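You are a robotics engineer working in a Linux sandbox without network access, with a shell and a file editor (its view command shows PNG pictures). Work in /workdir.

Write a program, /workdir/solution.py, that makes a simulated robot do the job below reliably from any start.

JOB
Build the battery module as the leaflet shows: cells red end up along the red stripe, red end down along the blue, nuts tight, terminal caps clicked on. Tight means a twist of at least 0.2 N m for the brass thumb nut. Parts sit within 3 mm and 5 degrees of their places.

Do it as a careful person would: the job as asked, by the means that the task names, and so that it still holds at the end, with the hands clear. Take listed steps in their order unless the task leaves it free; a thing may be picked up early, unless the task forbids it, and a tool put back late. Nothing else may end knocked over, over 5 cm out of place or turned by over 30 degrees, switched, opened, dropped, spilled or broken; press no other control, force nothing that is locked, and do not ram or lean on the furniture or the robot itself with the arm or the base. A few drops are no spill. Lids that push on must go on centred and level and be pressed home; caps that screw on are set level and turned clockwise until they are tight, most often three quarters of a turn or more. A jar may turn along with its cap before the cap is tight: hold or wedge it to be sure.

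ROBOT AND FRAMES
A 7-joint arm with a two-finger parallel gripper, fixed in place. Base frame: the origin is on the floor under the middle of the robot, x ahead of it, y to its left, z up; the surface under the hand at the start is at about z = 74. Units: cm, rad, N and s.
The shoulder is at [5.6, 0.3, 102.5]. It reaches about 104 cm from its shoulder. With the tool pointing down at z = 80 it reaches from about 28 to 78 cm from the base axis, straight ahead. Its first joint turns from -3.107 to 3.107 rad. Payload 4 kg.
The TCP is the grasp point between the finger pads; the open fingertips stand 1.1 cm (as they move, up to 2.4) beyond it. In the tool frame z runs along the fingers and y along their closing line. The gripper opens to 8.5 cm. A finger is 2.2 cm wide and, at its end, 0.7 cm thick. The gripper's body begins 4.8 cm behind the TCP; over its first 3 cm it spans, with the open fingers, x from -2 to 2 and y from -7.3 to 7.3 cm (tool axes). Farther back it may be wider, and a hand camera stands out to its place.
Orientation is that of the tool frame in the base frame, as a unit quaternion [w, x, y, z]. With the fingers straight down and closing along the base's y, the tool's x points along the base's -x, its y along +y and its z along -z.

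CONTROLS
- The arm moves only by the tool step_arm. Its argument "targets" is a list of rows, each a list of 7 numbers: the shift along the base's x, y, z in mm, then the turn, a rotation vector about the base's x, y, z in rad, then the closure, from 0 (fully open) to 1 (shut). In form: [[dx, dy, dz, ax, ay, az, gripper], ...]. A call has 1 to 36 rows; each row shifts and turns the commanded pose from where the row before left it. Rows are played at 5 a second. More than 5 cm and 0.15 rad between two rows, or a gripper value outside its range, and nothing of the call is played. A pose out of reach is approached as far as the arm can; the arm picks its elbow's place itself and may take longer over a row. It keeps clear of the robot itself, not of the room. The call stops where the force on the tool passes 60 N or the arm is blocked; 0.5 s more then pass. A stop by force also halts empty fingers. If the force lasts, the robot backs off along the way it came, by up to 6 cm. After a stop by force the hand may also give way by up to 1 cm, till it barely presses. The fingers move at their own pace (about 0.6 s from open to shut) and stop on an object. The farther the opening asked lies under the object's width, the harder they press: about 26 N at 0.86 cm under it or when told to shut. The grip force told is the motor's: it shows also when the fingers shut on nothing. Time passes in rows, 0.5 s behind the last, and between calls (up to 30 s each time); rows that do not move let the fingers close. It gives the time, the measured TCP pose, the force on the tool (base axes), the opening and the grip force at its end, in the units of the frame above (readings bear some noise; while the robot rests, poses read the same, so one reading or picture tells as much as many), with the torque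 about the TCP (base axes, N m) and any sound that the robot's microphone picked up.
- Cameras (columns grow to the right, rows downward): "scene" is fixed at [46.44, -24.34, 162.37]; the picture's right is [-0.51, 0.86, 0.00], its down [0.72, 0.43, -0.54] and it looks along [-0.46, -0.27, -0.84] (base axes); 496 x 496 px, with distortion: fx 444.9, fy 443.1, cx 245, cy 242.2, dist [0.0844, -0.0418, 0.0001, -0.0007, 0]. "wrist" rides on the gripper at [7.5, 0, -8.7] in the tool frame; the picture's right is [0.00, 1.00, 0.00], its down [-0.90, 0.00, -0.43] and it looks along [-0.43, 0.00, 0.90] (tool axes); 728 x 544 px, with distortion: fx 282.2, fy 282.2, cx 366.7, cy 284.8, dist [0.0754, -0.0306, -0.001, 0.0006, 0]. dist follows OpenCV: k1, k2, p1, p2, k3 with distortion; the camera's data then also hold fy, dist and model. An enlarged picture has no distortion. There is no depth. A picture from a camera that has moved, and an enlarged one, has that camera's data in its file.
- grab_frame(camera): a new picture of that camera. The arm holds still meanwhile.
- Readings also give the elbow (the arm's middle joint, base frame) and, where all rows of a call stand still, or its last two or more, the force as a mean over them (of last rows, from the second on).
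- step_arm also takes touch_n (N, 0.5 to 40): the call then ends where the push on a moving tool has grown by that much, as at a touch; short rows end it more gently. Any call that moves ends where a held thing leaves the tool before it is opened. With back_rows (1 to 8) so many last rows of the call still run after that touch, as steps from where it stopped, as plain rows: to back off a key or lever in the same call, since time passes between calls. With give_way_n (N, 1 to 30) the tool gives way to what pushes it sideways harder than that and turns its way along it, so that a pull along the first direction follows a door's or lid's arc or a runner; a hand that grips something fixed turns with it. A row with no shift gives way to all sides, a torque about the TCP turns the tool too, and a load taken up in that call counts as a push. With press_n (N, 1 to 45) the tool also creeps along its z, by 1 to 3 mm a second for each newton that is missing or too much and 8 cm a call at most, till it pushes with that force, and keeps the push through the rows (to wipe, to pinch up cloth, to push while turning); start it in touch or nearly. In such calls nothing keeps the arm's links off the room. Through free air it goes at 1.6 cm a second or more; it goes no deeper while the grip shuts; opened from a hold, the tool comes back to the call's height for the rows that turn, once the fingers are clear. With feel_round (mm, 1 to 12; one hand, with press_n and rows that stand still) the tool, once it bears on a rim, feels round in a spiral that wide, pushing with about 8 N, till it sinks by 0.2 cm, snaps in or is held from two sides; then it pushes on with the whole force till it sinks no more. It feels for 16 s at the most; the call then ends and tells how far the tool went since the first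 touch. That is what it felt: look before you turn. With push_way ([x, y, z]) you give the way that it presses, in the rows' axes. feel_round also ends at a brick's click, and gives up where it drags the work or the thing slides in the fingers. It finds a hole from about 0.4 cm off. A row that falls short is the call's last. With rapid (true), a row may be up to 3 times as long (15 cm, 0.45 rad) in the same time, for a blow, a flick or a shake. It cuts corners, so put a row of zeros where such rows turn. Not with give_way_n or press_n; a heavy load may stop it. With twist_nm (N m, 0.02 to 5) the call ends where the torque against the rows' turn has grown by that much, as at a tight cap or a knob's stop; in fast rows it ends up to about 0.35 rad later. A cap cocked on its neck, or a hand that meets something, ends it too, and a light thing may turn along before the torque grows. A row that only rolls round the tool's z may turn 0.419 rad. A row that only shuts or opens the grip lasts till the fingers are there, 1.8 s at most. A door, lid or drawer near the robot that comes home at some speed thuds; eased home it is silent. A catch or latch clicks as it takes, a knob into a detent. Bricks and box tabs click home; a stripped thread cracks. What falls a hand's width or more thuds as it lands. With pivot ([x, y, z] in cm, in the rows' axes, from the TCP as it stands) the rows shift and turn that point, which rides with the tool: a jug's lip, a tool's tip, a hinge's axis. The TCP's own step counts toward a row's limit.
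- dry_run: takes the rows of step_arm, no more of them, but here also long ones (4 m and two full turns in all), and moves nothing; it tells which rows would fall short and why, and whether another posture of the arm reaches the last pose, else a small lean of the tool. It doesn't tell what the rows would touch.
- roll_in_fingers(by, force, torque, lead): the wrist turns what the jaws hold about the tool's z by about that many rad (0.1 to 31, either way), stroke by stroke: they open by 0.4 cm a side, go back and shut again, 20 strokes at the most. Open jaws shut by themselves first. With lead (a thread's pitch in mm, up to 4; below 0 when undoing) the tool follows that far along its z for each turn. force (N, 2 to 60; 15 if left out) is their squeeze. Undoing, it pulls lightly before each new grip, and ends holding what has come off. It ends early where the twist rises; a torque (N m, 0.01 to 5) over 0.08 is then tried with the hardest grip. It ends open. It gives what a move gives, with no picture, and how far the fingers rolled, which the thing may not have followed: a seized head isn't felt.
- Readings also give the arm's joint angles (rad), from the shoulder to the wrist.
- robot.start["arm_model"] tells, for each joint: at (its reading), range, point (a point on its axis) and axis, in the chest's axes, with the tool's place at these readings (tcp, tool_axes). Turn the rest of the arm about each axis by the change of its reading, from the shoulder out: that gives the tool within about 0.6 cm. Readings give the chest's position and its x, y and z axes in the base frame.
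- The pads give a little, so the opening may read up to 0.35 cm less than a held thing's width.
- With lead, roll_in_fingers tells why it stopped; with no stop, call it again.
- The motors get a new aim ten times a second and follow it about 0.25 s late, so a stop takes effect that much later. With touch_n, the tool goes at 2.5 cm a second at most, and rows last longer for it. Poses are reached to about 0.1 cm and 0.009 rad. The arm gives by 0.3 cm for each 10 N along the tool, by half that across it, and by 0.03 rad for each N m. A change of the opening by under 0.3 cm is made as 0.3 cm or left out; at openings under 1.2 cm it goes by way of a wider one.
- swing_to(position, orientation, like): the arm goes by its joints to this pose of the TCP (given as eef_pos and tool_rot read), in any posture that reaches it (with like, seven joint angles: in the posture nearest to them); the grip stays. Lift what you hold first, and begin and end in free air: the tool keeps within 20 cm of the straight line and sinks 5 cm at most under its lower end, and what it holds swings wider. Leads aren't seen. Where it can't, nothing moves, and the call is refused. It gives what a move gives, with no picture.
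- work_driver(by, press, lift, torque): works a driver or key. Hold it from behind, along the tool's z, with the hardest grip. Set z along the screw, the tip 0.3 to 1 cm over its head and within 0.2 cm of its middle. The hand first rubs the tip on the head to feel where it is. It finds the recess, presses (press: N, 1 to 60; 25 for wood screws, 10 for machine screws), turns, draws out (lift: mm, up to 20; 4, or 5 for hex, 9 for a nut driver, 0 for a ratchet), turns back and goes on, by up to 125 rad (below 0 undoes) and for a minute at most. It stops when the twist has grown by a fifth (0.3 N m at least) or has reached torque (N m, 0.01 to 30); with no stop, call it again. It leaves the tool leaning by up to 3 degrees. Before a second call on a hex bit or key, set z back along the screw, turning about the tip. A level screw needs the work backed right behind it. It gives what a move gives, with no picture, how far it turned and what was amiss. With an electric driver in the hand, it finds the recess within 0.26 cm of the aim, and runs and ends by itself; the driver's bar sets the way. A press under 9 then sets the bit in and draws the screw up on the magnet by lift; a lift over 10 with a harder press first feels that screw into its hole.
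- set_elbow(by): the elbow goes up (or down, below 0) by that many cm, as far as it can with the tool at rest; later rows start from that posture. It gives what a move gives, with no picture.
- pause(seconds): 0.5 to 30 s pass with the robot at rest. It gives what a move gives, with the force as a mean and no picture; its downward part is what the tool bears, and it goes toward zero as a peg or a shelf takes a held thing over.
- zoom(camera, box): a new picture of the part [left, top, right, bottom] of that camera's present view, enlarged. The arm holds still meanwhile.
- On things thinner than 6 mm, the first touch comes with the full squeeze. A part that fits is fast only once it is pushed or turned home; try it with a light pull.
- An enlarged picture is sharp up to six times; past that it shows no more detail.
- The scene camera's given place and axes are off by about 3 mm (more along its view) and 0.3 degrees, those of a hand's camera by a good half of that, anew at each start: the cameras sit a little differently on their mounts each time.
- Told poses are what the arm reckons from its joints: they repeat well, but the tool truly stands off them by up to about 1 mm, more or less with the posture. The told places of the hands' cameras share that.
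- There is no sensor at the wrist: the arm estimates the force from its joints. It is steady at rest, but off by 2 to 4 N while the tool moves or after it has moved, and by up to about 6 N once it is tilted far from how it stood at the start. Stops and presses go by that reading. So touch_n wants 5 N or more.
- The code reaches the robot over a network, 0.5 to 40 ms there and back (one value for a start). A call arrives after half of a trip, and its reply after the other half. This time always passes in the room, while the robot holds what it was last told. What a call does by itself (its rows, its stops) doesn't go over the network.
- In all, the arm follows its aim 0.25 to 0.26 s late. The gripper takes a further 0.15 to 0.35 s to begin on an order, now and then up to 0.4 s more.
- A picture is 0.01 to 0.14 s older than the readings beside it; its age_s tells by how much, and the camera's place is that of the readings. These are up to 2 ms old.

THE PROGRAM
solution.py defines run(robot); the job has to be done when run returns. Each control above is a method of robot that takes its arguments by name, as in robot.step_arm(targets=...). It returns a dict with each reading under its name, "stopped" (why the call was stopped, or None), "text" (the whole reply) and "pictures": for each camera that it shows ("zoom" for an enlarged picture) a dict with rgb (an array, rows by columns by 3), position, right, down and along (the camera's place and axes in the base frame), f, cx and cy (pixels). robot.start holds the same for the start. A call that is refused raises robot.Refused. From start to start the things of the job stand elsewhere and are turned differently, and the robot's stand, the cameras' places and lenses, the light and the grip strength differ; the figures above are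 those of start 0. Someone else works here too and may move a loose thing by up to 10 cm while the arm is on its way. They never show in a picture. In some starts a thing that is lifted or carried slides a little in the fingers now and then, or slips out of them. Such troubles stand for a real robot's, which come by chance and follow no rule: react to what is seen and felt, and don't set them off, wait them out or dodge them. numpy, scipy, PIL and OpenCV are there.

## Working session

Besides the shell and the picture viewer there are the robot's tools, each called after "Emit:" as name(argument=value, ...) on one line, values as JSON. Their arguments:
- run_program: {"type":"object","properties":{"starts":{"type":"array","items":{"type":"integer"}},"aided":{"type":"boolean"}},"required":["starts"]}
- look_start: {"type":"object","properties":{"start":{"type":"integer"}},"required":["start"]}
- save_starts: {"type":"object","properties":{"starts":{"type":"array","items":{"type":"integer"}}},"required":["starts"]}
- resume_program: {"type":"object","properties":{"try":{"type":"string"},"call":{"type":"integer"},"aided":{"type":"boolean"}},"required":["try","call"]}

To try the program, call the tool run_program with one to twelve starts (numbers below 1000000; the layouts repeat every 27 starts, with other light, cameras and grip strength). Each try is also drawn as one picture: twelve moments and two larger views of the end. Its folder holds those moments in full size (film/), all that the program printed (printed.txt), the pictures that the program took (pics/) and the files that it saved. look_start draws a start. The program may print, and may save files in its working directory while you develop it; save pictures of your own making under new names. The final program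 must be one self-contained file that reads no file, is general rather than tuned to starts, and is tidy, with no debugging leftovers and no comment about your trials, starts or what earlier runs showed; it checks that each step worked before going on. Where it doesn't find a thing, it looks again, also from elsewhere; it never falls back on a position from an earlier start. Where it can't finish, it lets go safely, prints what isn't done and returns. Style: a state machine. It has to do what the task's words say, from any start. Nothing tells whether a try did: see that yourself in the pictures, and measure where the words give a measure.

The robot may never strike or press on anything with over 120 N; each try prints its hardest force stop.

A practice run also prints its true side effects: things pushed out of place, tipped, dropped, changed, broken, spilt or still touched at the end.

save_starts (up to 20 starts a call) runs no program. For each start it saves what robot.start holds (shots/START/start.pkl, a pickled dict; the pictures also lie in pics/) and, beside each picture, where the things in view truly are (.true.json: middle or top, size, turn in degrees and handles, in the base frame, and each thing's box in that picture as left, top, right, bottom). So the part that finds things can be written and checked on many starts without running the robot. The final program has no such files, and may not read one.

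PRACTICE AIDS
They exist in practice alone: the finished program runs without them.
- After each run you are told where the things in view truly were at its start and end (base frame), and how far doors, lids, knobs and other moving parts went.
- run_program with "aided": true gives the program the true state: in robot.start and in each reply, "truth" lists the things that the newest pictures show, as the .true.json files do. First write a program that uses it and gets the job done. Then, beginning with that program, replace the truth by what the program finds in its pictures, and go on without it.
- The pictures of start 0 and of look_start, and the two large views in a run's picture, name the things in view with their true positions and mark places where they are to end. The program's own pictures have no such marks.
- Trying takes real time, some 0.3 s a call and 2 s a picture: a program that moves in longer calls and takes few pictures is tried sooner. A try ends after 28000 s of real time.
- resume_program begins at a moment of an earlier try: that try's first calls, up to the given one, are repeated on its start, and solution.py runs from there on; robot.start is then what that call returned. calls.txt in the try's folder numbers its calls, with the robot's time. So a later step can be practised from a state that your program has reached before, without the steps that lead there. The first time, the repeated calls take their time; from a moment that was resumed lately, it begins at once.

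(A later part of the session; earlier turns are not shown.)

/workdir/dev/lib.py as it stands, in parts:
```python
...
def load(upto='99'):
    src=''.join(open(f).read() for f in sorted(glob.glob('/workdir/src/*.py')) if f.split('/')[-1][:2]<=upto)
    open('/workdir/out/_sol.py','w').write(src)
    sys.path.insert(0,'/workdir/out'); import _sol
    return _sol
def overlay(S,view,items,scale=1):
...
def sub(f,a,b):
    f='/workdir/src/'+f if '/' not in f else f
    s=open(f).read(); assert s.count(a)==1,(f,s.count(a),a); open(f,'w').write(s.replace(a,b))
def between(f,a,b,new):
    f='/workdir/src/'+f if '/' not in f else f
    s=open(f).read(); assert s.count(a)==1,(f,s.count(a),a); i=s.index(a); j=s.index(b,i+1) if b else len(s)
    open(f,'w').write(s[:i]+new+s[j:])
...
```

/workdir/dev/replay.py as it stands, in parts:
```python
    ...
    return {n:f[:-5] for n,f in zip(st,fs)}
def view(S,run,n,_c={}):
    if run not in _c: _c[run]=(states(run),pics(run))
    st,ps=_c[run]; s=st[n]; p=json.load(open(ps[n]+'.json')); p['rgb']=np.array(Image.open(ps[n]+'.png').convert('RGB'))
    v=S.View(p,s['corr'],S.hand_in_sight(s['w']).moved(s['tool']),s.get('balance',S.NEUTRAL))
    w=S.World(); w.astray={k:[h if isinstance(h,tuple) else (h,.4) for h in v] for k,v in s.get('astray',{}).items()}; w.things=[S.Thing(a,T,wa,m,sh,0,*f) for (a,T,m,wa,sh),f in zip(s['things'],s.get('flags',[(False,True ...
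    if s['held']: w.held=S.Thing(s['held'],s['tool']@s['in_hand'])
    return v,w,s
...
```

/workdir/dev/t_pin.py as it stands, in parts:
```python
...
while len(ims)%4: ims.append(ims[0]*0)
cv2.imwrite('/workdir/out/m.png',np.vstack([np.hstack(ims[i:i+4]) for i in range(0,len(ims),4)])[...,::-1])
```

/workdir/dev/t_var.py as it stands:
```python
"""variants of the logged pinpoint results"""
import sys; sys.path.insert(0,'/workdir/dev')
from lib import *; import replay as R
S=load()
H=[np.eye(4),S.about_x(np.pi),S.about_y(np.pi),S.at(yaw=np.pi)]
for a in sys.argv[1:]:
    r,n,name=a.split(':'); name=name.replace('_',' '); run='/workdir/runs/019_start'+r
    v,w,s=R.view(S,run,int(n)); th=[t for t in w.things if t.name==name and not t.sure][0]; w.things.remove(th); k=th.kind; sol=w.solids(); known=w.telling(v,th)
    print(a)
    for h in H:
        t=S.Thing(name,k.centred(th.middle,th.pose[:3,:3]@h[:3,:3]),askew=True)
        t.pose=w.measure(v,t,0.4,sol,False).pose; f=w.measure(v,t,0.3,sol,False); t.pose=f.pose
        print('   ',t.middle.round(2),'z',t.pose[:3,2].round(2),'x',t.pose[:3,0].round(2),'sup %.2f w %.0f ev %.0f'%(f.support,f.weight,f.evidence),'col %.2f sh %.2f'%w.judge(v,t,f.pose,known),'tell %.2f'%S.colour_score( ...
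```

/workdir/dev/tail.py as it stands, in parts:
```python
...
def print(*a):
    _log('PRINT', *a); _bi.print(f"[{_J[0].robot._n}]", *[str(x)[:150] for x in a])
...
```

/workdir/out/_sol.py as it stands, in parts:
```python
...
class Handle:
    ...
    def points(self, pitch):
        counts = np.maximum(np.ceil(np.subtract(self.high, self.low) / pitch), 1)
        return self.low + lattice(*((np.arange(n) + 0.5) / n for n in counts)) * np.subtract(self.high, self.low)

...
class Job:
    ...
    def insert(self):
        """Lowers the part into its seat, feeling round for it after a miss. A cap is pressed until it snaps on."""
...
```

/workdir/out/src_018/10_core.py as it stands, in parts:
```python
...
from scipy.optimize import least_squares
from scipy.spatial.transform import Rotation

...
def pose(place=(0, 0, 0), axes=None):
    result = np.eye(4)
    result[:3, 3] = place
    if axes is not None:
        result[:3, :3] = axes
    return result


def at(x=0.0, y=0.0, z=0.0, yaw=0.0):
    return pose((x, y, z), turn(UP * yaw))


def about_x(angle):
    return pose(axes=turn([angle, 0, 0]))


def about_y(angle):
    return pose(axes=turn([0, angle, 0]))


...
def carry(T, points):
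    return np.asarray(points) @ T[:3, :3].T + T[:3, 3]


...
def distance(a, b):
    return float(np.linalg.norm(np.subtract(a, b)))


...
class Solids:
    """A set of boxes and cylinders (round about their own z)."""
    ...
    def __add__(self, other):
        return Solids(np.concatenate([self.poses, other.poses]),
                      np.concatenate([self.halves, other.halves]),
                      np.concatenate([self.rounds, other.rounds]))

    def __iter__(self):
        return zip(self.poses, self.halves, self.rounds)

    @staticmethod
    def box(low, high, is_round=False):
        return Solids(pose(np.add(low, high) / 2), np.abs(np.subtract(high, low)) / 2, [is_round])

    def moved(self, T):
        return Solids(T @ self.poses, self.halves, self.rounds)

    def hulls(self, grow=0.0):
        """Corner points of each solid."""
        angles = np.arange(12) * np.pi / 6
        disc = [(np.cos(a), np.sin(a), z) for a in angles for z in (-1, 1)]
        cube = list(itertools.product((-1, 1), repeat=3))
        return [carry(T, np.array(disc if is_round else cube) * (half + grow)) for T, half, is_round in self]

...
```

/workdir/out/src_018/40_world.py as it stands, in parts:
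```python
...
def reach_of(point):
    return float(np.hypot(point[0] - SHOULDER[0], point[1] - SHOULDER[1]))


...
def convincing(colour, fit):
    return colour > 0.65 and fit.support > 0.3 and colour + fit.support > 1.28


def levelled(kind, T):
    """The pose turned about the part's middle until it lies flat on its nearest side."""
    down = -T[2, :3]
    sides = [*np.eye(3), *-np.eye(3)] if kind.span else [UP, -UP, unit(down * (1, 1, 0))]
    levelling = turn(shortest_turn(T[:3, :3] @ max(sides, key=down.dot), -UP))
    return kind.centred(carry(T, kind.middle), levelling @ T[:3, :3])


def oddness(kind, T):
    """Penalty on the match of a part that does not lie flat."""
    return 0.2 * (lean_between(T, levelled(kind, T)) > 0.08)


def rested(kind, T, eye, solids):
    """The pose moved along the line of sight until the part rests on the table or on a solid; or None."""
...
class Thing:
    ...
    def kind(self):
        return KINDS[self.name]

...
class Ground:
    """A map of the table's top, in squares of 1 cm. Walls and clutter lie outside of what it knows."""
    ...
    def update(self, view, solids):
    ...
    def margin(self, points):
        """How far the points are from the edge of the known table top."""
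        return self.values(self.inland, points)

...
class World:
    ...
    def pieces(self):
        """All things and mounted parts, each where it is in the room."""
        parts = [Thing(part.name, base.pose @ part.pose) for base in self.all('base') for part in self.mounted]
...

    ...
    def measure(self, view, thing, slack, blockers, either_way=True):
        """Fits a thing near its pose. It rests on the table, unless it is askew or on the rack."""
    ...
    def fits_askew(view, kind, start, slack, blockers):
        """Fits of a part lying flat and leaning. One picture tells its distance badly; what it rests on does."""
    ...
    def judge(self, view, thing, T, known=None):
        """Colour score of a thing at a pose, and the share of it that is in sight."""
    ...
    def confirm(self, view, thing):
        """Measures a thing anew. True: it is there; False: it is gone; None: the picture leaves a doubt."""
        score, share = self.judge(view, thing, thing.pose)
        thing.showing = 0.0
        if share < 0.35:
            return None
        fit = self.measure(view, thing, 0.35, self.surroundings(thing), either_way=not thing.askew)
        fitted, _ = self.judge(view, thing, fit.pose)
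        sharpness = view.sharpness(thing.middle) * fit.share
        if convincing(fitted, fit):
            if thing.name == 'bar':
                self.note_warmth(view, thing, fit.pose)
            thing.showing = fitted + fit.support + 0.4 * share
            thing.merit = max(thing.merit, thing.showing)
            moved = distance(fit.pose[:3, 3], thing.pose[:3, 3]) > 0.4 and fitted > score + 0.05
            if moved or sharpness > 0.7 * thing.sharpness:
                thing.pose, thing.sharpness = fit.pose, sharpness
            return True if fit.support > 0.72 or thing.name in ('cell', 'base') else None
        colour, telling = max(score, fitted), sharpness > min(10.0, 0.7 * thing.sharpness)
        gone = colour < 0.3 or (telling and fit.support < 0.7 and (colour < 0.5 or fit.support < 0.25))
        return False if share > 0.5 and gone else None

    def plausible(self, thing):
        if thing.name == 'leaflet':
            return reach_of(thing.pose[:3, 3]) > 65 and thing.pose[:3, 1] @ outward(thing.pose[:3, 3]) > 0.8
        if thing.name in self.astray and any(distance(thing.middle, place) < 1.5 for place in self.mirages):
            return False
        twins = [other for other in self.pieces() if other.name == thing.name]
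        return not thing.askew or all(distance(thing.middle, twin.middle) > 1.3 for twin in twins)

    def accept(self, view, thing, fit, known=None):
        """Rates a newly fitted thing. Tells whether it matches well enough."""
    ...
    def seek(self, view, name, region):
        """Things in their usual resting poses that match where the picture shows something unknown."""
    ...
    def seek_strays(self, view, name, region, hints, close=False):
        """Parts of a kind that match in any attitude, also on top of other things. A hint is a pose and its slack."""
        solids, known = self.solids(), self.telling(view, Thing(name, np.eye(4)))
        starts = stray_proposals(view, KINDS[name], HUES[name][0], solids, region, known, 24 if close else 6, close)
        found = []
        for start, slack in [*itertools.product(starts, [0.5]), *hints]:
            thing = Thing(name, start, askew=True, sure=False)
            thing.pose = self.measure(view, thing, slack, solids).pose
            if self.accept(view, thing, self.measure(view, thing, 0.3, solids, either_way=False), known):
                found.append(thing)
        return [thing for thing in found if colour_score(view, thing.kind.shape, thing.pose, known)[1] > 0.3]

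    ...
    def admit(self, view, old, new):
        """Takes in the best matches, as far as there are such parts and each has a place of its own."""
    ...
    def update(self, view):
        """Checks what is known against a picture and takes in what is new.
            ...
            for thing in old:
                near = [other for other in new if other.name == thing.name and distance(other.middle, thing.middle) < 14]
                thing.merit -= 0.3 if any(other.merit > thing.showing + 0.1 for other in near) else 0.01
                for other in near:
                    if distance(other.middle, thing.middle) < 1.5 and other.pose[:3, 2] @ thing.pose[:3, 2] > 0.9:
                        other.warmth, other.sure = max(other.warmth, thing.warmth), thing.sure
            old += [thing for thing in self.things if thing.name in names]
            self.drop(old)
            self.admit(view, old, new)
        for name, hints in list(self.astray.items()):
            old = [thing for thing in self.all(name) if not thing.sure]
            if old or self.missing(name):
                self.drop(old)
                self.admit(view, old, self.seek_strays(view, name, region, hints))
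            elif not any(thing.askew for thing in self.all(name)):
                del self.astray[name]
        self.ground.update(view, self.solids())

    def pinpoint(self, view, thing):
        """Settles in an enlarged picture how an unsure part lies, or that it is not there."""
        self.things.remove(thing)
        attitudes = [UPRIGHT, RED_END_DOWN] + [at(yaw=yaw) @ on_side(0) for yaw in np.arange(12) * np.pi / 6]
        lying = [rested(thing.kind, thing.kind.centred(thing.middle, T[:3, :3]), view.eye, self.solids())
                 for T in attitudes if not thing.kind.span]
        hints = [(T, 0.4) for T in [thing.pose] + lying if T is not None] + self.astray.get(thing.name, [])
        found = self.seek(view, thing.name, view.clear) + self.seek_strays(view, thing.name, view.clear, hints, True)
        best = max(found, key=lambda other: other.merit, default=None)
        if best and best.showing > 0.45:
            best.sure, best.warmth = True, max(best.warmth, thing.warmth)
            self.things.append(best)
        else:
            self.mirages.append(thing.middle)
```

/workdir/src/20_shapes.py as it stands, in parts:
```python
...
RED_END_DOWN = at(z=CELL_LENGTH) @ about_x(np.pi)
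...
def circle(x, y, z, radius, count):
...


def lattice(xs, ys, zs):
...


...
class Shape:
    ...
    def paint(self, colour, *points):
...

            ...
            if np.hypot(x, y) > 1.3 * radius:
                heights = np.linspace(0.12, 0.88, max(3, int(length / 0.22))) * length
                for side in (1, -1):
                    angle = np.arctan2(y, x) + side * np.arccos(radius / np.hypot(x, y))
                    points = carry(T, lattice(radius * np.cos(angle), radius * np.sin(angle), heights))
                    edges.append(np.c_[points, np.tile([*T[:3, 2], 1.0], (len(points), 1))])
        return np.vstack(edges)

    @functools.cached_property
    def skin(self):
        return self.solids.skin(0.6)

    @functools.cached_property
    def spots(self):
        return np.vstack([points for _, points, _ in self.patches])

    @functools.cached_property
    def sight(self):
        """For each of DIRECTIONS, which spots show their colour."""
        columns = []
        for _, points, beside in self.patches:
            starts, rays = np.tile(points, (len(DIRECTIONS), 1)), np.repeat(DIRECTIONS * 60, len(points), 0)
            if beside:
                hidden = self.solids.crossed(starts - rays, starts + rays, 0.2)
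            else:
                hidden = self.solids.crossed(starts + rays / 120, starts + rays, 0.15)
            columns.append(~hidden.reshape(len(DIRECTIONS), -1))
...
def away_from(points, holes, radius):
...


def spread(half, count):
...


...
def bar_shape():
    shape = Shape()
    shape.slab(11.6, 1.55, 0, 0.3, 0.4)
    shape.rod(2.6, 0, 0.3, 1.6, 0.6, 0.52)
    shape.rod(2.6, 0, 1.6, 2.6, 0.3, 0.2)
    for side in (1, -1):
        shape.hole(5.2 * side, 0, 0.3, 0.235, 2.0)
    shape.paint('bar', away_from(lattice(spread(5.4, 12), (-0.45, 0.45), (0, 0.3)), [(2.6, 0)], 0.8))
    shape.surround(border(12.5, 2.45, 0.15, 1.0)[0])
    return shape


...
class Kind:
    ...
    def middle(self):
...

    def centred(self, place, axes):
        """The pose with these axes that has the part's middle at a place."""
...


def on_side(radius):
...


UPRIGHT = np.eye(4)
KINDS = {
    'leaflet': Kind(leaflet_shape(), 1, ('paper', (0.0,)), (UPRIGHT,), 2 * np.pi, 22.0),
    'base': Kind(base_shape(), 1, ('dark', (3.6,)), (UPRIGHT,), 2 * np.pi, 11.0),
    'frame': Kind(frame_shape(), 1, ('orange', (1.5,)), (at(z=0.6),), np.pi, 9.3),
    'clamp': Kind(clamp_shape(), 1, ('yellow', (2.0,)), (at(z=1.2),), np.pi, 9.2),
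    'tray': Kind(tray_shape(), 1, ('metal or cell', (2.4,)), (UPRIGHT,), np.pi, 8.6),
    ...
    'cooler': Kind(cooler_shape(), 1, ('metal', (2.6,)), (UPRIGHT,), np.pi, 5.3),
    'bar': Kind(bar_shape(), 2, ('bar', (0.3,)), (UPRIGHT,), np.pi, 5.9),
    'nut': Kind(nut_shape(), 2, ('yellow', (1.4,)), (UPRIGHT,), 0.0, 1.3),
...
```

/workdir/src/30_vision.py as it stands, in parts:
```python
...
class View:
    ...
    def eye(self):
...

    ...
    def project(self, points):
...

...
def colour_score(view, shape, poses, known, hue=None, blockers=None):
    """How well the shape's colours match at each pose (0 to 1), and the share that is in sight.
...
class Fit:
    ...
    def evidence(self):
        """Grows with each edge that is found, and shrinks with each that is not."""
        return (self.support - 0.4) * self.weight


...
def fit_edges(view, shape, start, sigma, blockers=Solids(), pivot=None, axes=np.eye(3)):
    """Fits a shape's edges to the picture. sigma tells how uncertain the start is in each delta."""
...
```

```bash
cd /workdir && cat dev/t_start.py | head -50; python - <<'E'
import sys; sys.path.insert(0,'dev')
from lib import *
sub('20_shapes.py','''    shape.paint('bar', away_from(lattice(spread(5.4, 12), (-0.45, 0.45), (0, 0.3)), [(2.6, 0)], 0.8))
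''','''    shape.paint('bar', away_from(lattice(spread(5.4, 12), (-0.45, 0.45), (0, 0.3)), [(2.6, 0)], 0.8),
                lattice(spread(5.2, 10), (-0.62, 0.62), 0.15))
    shape.paint('not table', circle(2.6, 0, 0.9, 0.5, 8), circle(2.6, 0, 1.3, 0.5, 8), circle(2.6, 0, 2.1, 0.2, 8))
''')
sub('20_shapes.py',"(UPRIGHT,), np.pi, 5.9)","(UPRIGHT,), 2 * np.pi, 5.9)")
sub('30_vision.py','''        return (self.support - 0.4) * self.weight
''','''        return (self.support - 0.5) * self.weight

    @property
    def plain(self):
        """Whether the edges alone leave no doubt."""
        return self.support > 0.7 and self.weight > 100
''')
E
python dev/t_var.py 55:282:bar 55:326:bar 55:338:bar 55:346:bar 56:333:bar 56:348:bar 56:424:bar 56:436:bar 56:455:bar 56:467:bar 56:523:bar
```

```text
"""detection on the start wrist pictures"""
import sys; sys.path.insert(0,'/workdir/dev')
from colstat import *
trace(S)
from multiprocessing import Pool
def one(s):
    v=views(s)[1]; W=S.World(); W.update(v); tr=truth(s); out=[]; n=0; used=set()
    for name,full,T,t in tr:
        th=S.Thing(name,T); uv=v.project(np.vstack(th.solids.hulls()))
        vis=v.lookup(v.clear,uv).mean()>.95 and v.sharpness(th.middle)>4.5
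        c=[b for b in W.all(name) if S.distance(b.middle[:2],th.middle[:2])<1.3 and (b.pose[2,2]*T[2,2]>.9)]
        used|={id(b) for b in c}; n+=vis
        if vis and not c: out.append(f'miss {name}{th.middle[:2].round()}')
    out+=[f'FALSE {b.name}{b.middle[:2].round()}' for b in W.things if id(b) not in used and b.name not in('leaflet','rack','tray','nut')]
    l=W.one('leaflet')
    if l and (S.reach_of(l.pose[:3,3])<62 or l.pose[:2,1]@S.unit(l.pose[:2,3]-S.SHOULDER[:2])<.6): out.append(f'LEAFLET {S.reach_of(l.pose[:3,3]):.0f} {l.pose[:2,1]@S.unit(l.pose[:2,3]-S.SHOULDER[:2]):.2f}')
    if len(sys.argv)>1: cv2.imwrite(f'/workdir/out/st{s}.png',overlay(S,v,[(t.name+('v' if t.pose[2,2]<0 else ''),t.kind.shape,t.pose) for t in W.things])[...,::-1])
    return s,n,out,l and (round(S.reach_of(l.pose[:3,3])),round(l.pose[:2,1]@S.unit(l.pose[:2,3]-S.SHOULDER[:2]),2))
ss=[int(x) for x in sys.argv[1:]] or sorted(int(x.split('/')[-1]) for x in glob.glob('/workdir/shots/*'))
R=Pool(2).map(one,ss)
for s,n,out,l in R:
    if out: print(s,n,'; '.join(out).replace('. ',' ').replace('.]',']'))
print('visible',sum(r[1] for r in R),'miss',sum(o.startswith('miss') for r in R for o in r[2]),'false',sum(o.startswith('FALSE') for r in R for o in r[2]))
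print(sorted({r[3] for r in R if r[3]})[::3])
55:282:bar
    [70.11 -4.02 74.79] z [ 0.95 -0.2  -0.23] x [-0.19 -0.98  0.03] sup 0.60 w 294 ev 29 col 0.33 sh 1.00 tell 1.00
    [70.1  -4.4  74.94] z [-0.95  0.19  0.24] x [-0.18 -0.98  0.07] sup 0.52 w 294 ev 6 col 0.62 sh 1.00 tell 1.00
    [70.53 -3.58 74.79] z [-0.97  0.2  -0.15] x [ 0.2   0.98 -0.  ] sup 0.81 w 159 ev 49 col 1.02 sh 1.00 tell 1.00
    [70.09 -3.49 74.78] z [ 0.98 -0.22 -0.02] x [0.22 0.98 0.01] sup 0.31 w 203 ev -39 col 0.48 sh 1.00 tell 1.00
55:326:bar
    [70.4  -0.73 74.45] z [0.02 0.25 0.97] x [ 0.17  0.95 -0.25] sup 0.24 w 189 ev -50 col 0.50 sh 0.90 tell 0.79
    [70.85 -1.28 74.17] z [-0.38 -0.16 -0.91] x [ 0.25  0.93 -0.26] sup 0.23 w 139 ev -38 col 0.25 sh 0.98 tell 0.88
    [70.03 -0.58 75.18] z [-0.19 -0.09 -0.98] x [-0.1  -0.99  0.11] sup 0.19 w 103 ev -32 col 0.56 sh 0.93 tell 0.79
    [70.54 -0.77 74.75] z [0.08 0.2  0.98] x [-0.27 -0.94  0.21] sup 0.17 w 173 ev -58 col 0.70 sh 0.88 tell 0.82
55:338:bar
    [81.41 -2.89 74.85] z [0.01 0.01 1.  ] x [ 0.05 -1.    0.01] sup 0.40 w 221 ev -23 col 0.88 sh 1.00 tell 0.00
    [81.42 -2.6  76.39] z [-0. -0. -1.] x [ 0.05 -1.    0.  ] sup 0.37 w 145 ev -19 col 0.81 sh 1.00 tell 0.00
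    [81.44 -3.18 76.34] z [ 0.   -0.01 -1.  ] x [-0.05  1.   -0.01] sup 0.41 w 145 ev -14 col 0.83 sh 1.00 tell 0.00
    [81.41 -2.94 74.1 ] z [ 0.   -0.01  1.  ] x [-0.04  1.    0.01] sup 0.34 w 189 ev -30 col 0.88 sh 0.94 tell 0.00
55:346:bar
    [ 82.38 -10.62  74.49] z [0.01 0.   1.  ] x [-0.05  1.   -0.  ] sup 0.45 w 94 ev -4 col 0.94 sh 0.54 tell 0.00
    [ 82.47 -10.4   74.15] z [-0. -0. -1.] x [-0.05  1.   -0.  ] sup 0.00 w 0 ev -0 col 0.69 sh 0.00 tell 0.00
    [ 82.47 -10.4   74.15] z [-0. -0. -1.] x [ 0.05 -1.    0.  ] sup 0.00 w 0 ev -0 col 0.54 sh 0.00 tell 0.00
    [ 82.39 -10.74  74.48] z [0.01 0.   1.  ] x [ 0.05 -1.   -0.  ] sup 0.48 w 93 ev -2 col 0.95 sh 0.54 tell 0.00
56:333:bar
    [ 29.48 -43.91  74.77] z [ 0.11 -0.99  0.04] x [-0.99 -0.11 -0.  ] sup 0.81 w 294 ev 91 col 0.81 sh 1.00 tell 1.00
    [ 29.64 -43.89  74.91] z [-0.11  0.99 -0.05] x [-0.99 -0.11 -0.02] sup 0.75 w 294 ev 73 col 0.28 sh 1.00 tell 1.00
    [ 29.75 -43.88  74.97] z [-0.11  0.99 -0.05] x [0.99 0.11 0.04] sup 0.73 w 294 ev 69 col 0.26 sh 1.00 tell 1.00
    [ 29.81 -43.88  74.69] z [ 0.11 -0.99  0.04] x [0.99 0.11 0.  ] sup 0.81 w 276 ev 86 col 0.38 sh 1.00 tell 1.00
56:348:bar
    [ 28.94 -44.9   73.26] z [-0.12  0.99 -0.12] x [0.99 0.12 0.04] sup 0.29 w 202 ev -42 col 0.31 sh 1.00 tell 1.00
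    [ 30.13 -43.63  75.55] z [ 0.07 -1.   -0.04] x [ 1.    0.08 -0.01] sup 0.46 w 153 ev -5 col 0.53 sh 1.00 tell 1.00
    [ 29.48 -43.84  74.78] z [ 0.08 -1.    0.02] x [-1.   -0.08 -0.02] sup 0.52 w 165 ev 3 col 0.29 sh 1.00 tell 1.00
    [ 29.68 -44.35  74.78] z [-0.08  1.   -0.02] x [-1.   -0.08  0.  ] sup 0.35 w 201 ev -31 col 0.24 sh 1.00 tell 1.00
56:424:bar
    [ 29.3  -45.37  74.35] z [0.07 0.01 1.  ] x [ 0.98 -0.18 -0.07] sup 0.24 w 206 ev -53 col 0.37 sh 1.00 tell 1.00
    [ 29.28 -45.35  73.88] z [-0.01 -0.12 -0.99] x [ 0.99 -0.15  0.01] sup 0.26 w 148 ev -36 col 0.43 sh 1.00 tell 1.00
    [ 28.57 -44.67  76.18] z [ 0.04 -0.13 -0.99] x [-1.   -0.08 -0.03] sup 0.28 w 148 ev -32 col 0.46 sh 1.00 tell 1.00
    [ 29.44 -45.57  73.51] z [-0.04 -0.03  1.  ] x [-0.99  0.15 -0.03] sup 0.23 w 209 ev -56 col 0.39 sh 1.00 tell 1.00
56:436:bar
    [ 29.69 -43.95  74.79] z [ 0.07 -0.98 -0.16] x [-1.   -0.08  0.  ] sup 0.84 w 156 ev 53 col 0.66 sh 1.00 tell 1.00
    [ 29.74 -44.04  74.76] z [-0.08  1.    0.04] x [-1.   -0.08 -0.02] sup 0.36 w 202 ev -28 col 0.33 sh 1.00 tell 1.00
    [ 29.68 -43.95  74.83] z [-0.07  0.98  0.17] x [ 1.    0.07 -0.  ] sup 0.56 w 203 ev 12 col 0.23 sh 1.00 tell 1.00
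    [ 29.71 -44.01  74.82] z [ 0.07 -1.   -0.03] x [1.   0.07 0.  ] sup 0.55 w 162 ev 8 col 0.80 sh 1.00 tell 1.00
56:455:bar
    [ 29.75 -45.39  74.77] z [-0.09  1.    0.  ] x [ 1.    0.09 -0.  ] sup 0.26 w 202 ev -49 col 0.23 sh 1.00 tell 1.00
    [ 30.03 -44.81  75.28] z [ 0.15 -0.98 -0.08] x [0.99 0.15 0.01] sup 0.49 w 138 ev -2 col 0.62 sh 1.00 tell 1.00
    [ 30.06 -45.22  74.74] z [ 0.07 -1.   -0.  ] x [-1.   -0.07  0.  ] sup 0.34 w 154 ev -24 col 0.56 sh 1.00 tell 1.00
    [ 29.68 -45.43  74.46] z [-0.1   0.99  0.07] x [-0.99 -0.1   0.03] sup 0.27 w 202 ev -46 col 0.25 sh 1.00 tell 1.00
56:467:bar
    [ 29.39 -45.39  75.35] z [ 0.09 -0.94 -0.34] x [-0.99 -0.13  0.11] sup 0.84 w 294 ev 99 col 0.94 sh 1.00 tell 1.00
    [ 29.47 -45.38  75.31] z [-0.09  0.93  0.35] x [-0.98 -0.13  0.12] sup 0.75 w 294 ev 73 col 0.33 sh 1.00 tell 1.00
    [ 29.85 -45.32  75.24] z [-0.09  0.93  0.35] x [ 0.99  0.13 -0.1 ] sup 0.76 w 294 ev 76 col 0.33 sh 1.00 tell 1.00
    [ 30.01 -45.14  74.75] z [ 0.1  -1.    0.02] x [ 1.    0.1  -0.02] sup 0.53 w 178 ev 6 col 0.73 sh 0.97 tell 1.00
56:523:bar
    [73.03 20.13 74.8 ] z [0.71 0.7  0.06] x [-0.71  0.71 -0.01] sup 0.64 w 294 ev 41 col 0.73 sh 1.00 tell 1.00
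    [73.18 20.4  74.76] z [-0.71 -0.71 -0.05] x [-0.71  0.71 -0.  ] sup 0.50 w 282 ev -0 col 0.11 sh 1.00 tell 1.00
    [73.17 20.41 74.75] z [-0.71 -0.71 -0.05] x [ 0.71 -0.71 -0.  ] sup 0.50 w 282 ev -0 col 0.11 sh 1.00 tell 1.00
    [72.94 20.22 74.98] z [0.71 0.7  0.06] x [ 0.7  -0.71  0.02] sup 0.66 w 294 ev 48 col 0.73 sh 1.00 tell 1.00
```

```bash
cd /workdir && python - <<'E'
import sys; sys.path.insert(0,'dev')
from lib import *
sub('10_core.py','from scipy.spatial.transform import Rotation','from scipy.spatial import ConvexHull\nfrom scipy.spatial.transform import Rotation')
sub('20_shapes.py','''    @functools.cached_property
    def spots(self):''','''    @functools.cached_property
    def faces(self):
        """The outward directions of the larger faces of the hull: the sides that the part can lie on."""
        hull = ConvexHull(np.vstack(self.solids.hulls()))
        a, b, c = hull.points[hull.simplices.T]
        normals = hull.equations[:, :3]
        areas = (normals @ normals.T > 0.999) @ np.linalg.norm(np.cross(b - a, c - a), axis=1)
        return normals[areas > 0.1 * areas.max()]

    @functools.cached_property
    def spots(self):''')
sub('40_world.py',"sides = [*np.eye(3), *-np.eye(3)] if kind.span else","sides = kind.shape.faces if kind.span else")
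sub('40_world.py','''def oddness(kind, T):''','''def look_alikes(kind, T):
    """The poses in which a part's main body fills about the same room: a round one in any attitude that is level."""
    if kind.span:
        turns = [UPRIGHT, about_x(np.pi)] + [about_y(np.pi), at(yaw=np.pi)] * int(kind.span > np.pi)
        attitudes = [T @ half_turn for half_turn in turns]
    else:
        attitudes = [T, UPRIGHT, RED_END_DOWN] + [at(yaw=yaw) @ on_side(0) for yaw in np.arange(12) * np.pi / 6]
    return [kind.centred(carry(T, kind.middle), attitude[:3, :3]) for attitude in attitudes]


def oddness(kind, T):''')
sub('40_world.py','''    return colour > 0.65 and fit.support > 0.3 and colour + fit.support > 1.28
''','''    return colour > (0.45 if fit.plain else 0.65) and fit.support > 0.3 and colour + fit.support > 1.28
''')
sub('40_world.py','''            return True if fit.support > 0.72 or thing.name in ('cell', 'base') else None
''','''            return True if fit.support > {'cell': 0.3, 'base': 0.6}.get(thing.name, 0.72) else None
''')
between('40_world.py','''        if thing.name in self.astray and any(''','''        twins = [other for other in self.pieces() if other.name == thing.name]''','''        if thing.name in self.astray:
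            off_table = reach_of(thing.middle) > 90 or (thing.askew and self.ground.margin(thing.skin).min() < 1)
            if off_table or any(distance(thing.middle, place) < 1.5 for place in self.mirages):
                return False
''')
between('40_world.py','''            if self.accept(view, thing, self.measure(view, thing, 0.3, solids, either_way=False), known):''','''    @staticmethod
    def same_place''','''            fit = self.measure(view, thing, 0.3, solids, either_way=False)
            if self.accept(view, thing, fit, known):
                if fit.plain or colour_score(view, thing.kind.shape, thing.pose, known)[1] > 0.3:
                    found.append(thing)
        return found

''')
sub('40_world.py','''            self.admit(view, old, new)
        for name, hints''','''            self.admit(view, old, new)
        self.ground.update(view, self.solids())
        for name, hints''')
sub('40_world.py','''                del self.astray[name]
        self.ground.update(view, self.solids())
''','''                del self.astray[name]
''')
between('40_world.py','''    def pinpoint(self, view, thing):''',None,'''    def right_way_round(self, view, thing):
        """Turns a long part over or end for end, where that explains more of the picture."""
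        solids = self.solids(but=[thing])
        options = [(fit.evidence * self.judge(view, thing, fit.pose)[0], n, fit.pose)
                   for n, T in enumerate(look_alikes(thing.kind, thing.pose))
                   for fit in [fit_edges(view, thing.kind.shape, T, np.zeros(6), solids),
                               *self.fits_askew(view, thing.kind, T, 0.3, solids)]]
        _, turned, T = max(options, key=lambda option: option[0])
        if turned:
            thing.pose, thing.askew = T, True

    def pinpoint(self, view, thing):
        """Settles in an enlarged picture how an unsure part lies, or that it is not there."""
        self.things.remove(thing)
        lying = [rested(thing.kind, T, view.eye, self.solids()) for T in look_alikes(thing.kind, thing.pose)]
        hints = [(T, 0.4) for T in [thing.pose] + lying if T is not None] + self.astray.get(thing.name, [])
        found = self.seek(view, thing.name, view.clear) + self.seek_strays(view, thing.name, view.clear, hints, True)
        best = max(found, key=lambda other: other.merit, default=None)
        if not best or best.showing < 0.45:
            self.mirages.append(thing.middle)
            return
        if best.kind.span:
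            self.right_way_round(view, best)
        best.sure, best.warmth = True, max(best.warmth, thing.warmth)
        self.things.append(best)
''')
S=load()
for n,k in S.KINDS.items():
    if k.span and n in S.HANDLES: print(n,np.unique(k.shape.faces.round(2)+0,axis=0).tolist())
E
python - <<'E'
import sys; sys.path.insert(0,'/workdir/dev')
from lib import *
sub('/workdir/dev/replay.py',"""    if s['held']: w.held""","""    if ground:
        key=(run,'g')
        if key not in _c:
            g=S.Ground()
            for m in sorted(st)[:8]:
                vv,ww,_=view(S,run,m,ground=False)
                if vv.focal<400: g.update(vv,ww.solids())
            _c[key]=g
        import copy; w.ground=copy.deepcopy(_c[key])
        prev=[m for m in st if m<n][-1:]
        for m in prev:
            vv,ww,_=view(S,run,m,ground=False)
            if vv.focal<400: w.ground.update(vv,sum((t.solids for t in ww.things if t.sure),S.Solids()))
    if s['held']: w.held""")
sub('/workdir/dev/replay.py',"def view(S,run,n,_c={}):","def view(S,run,n,_c={},ground=True):")
E
cat > dev/t_pins.py <<'E'
"""t_pins.py OUT run:n:name ... : pinpoint again on logged close-ups (parallel)"""
import sys; sys.path.insert(0,'/workdir/dev')
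from lib import *; import replay as R
from multiprocessing import Pool
S=load()
def one(a):
    r,n,name=a.split(':'); name=name.replace('_',' '); run='/workdir/runs/'+(r if '_' in r else '019_start'+r)
    v,w,s=R.view(S,run,int(n)); th=[t for t in w.things if t.name==name and not t.sure][0]; t0=time.process_time(); old=list(w.things); w.pinpoint(v,th)
    new=[t for t in w.things if t not in old]
    txt=f'{a} {time.process_time()-t0:.0f}s '+(' '.join(f'{t.middle.round(1)} z{t.pose[:3,2].round(2)} x{t.pose[:3,0].round(2)} askew {t.askew} m {t.merit:.2f} sup {t.showing:.2f}' for t in new) or 'MIRAGE')
    im=overlay(S,v,[('',t.kind.shape,t.pose) for t in new]); 
    c=v.project(new[0].middle if new else th.middle); h=int(np.clip(1.5*v.focal*max(th.kind.radius if name!='cell' else 3.3,1.3)/S.distance(v.eye,th.middle),110,272)); x,y=int(np.clip(c[0],h,v.width-h)),int(np.clip(c[1],h,v.height-h))
    im=cv2.resize(im[y-h:y+h,x-h:x+h],(290,290),interpolation=cv2.INTER_AREA); cv2.putText(im,a,(3,13),0,.45,(255,255,0),1,cv2.LINE_AA)
    return txt,im
o=Pool(2).map(one,sys.argv[1:],1); ims=[x[1] for x in o]
for t,_ in o: print(t)
while len(ims)%5: ims.append(ims[0]*0)
cv2.imwrite('/workdir/out/m.png',np.vstack([np.hstack(ims[i:i+5]) for i in range(0,len(ims),5)])[...,::-1])
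E
python dev/t_pins.py 55:{277,282,293,304,326,338}:bar 56:{298,333,348,424,436,455,467,523}:bar 34:346:bar 58:257:bar 59:{29,34,44,59}:cooler
```

```text
frame [[-0.27, 0.0, 0.96], [0.0, -1.0, 0.0], [0.0, -0.72, 0.7], [0.0, 0.0, -1.0], [0.0, 0.72, 0.7], [0.0, 1.0, 0.0], [0.27, 0.0, 0.96]]
clamp [[0.0, -1.0, 0.0], [0.0, 0.0, -1.0], [0.0, 0.0, 1.0], [0.0, 1.0, 0.0]]
cooler [[-1.0, 0.0, 0.0], [0.0, -1.0, 0.0], [0.0, 0.0, -1.0], [0.0, 0.0, 1.0], [0.0, 1.0, 0.0], [1.0, 0.0, 0.0]]
bar [[-0.26, 0.0, 0.97], [-0.02, -0.96, 0.29], [-0.02, 0.96, 0.29], [0.0, -1.0, 0.0], [0.0, -0.99, 0.14], [0.0, 0.0, -1.0], [0.0, 0.99, 0.14], [0.0, 1.0, 0.0], [0.6, 0.0, 0.8]]
55:277:bar 15s [58.  -5.6 77.1] z[0.99 0.03 0.16] x[ 0.07 -0.97 -0.25] askew True m 1.66 sup 0.72
55:282:bar 17s [70.5 -3.6 74.8] z[-0.97  0.2  -0.15] x[ 0.2   0.98 -0.  ] askew True m 2.14 sup 0.82
55:293:bar 18s [70.6 -3.7 75.1] z[-0.84  0.17 -0.52] x[0.19 0.98 0.01] askew True m 1.86 sup 0.78
55:304:bar 19s [70.7 -3.6 74.8] z[-0.97  0.2  -0.16] x[ 0.2   0.98 -0.  ] askew True m 1.97 sup 0.82
55:326:bar 16s [70.3 -3.7 74.8] z[-0.97  0.19 -0.18] x[0.19 0.98 0.01] askew True m 1.79 sup 0.79
55:338:bar 10s MIRAGE
56:298:bar 23s [ 31.6 -59.6  74.2] z[0. 0. 1.] x[ 0.81 -0.59 -0.  ] askew False m 2.37 sup 0.94
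56:333:bar 15s [ 29.5 -43.9  74.7] z[ 0.11 -0.99  0.04] x[-0.99 -0.11 -0.  ] askew True m 1.93 sup 0.81
56:348:bar 14s MIRAGE
56:424:bar 13s [ 29.5 -43.9  74.8] z[ 0.07 -0.98 -0.16] x[-1.   -0.07  0.01] askew True m 1.68 sup 0.73
56:436:bar 16s [ 29.7 -43.9  74.8] z[ 0.07 -0.98 -0.16] x[-1.   -0.07  0.  ] askew True m 1.83 sup 0.84
56:455:bar 13s MIRAGE
56:467:bar 20s [ 29.9 -45.2  75. ] z[ 0.09 -0.94 -0.34] x[-1.   -0.09 -0.01] askew True m 2.13 sup 0.89
56:523:bar 10s MIRAGE
34:346:bar 18s [ 51.3 -37.1  74.2] z[0. 0. 1.] x[-0.35  0.94 -0.  ] askew False m 2.34 sup 0.91
58:257:bar 23s [ 20.4 -58.4  74.2] z[0. 0. 1.] x[ 0.93 -0.36 -0.  ] askew False m 2.28 sup 0.97
59:29:cooler 11s [ 67.1 -14.6  76.6] z[-0.    0.06  1.  ] x[ 0.99  0.11 -0.01] askew True m 2.20 sup 0.94
59:34:cooler 11s [ 67.1 -14.4  76.5] z[ 0.   -0.02  1.  ] x[ 0.99  0.11 -0.  ] askew True m 2.07 sup 0.77
59:44:cooler 11s [ 67.  -14.5  76.5] z[ 0.01 -0.01  1.  ] x[ 0.99  0.11 -0.  ] askew True m 1.96 sup 0.73
59:59:cooler 10s [ 67.  -13.8  76.6] z[ 0.01 -0.05  1.  ] x[0.99 0.17 0.  ] askew True m 1.79 sup 0.88
```

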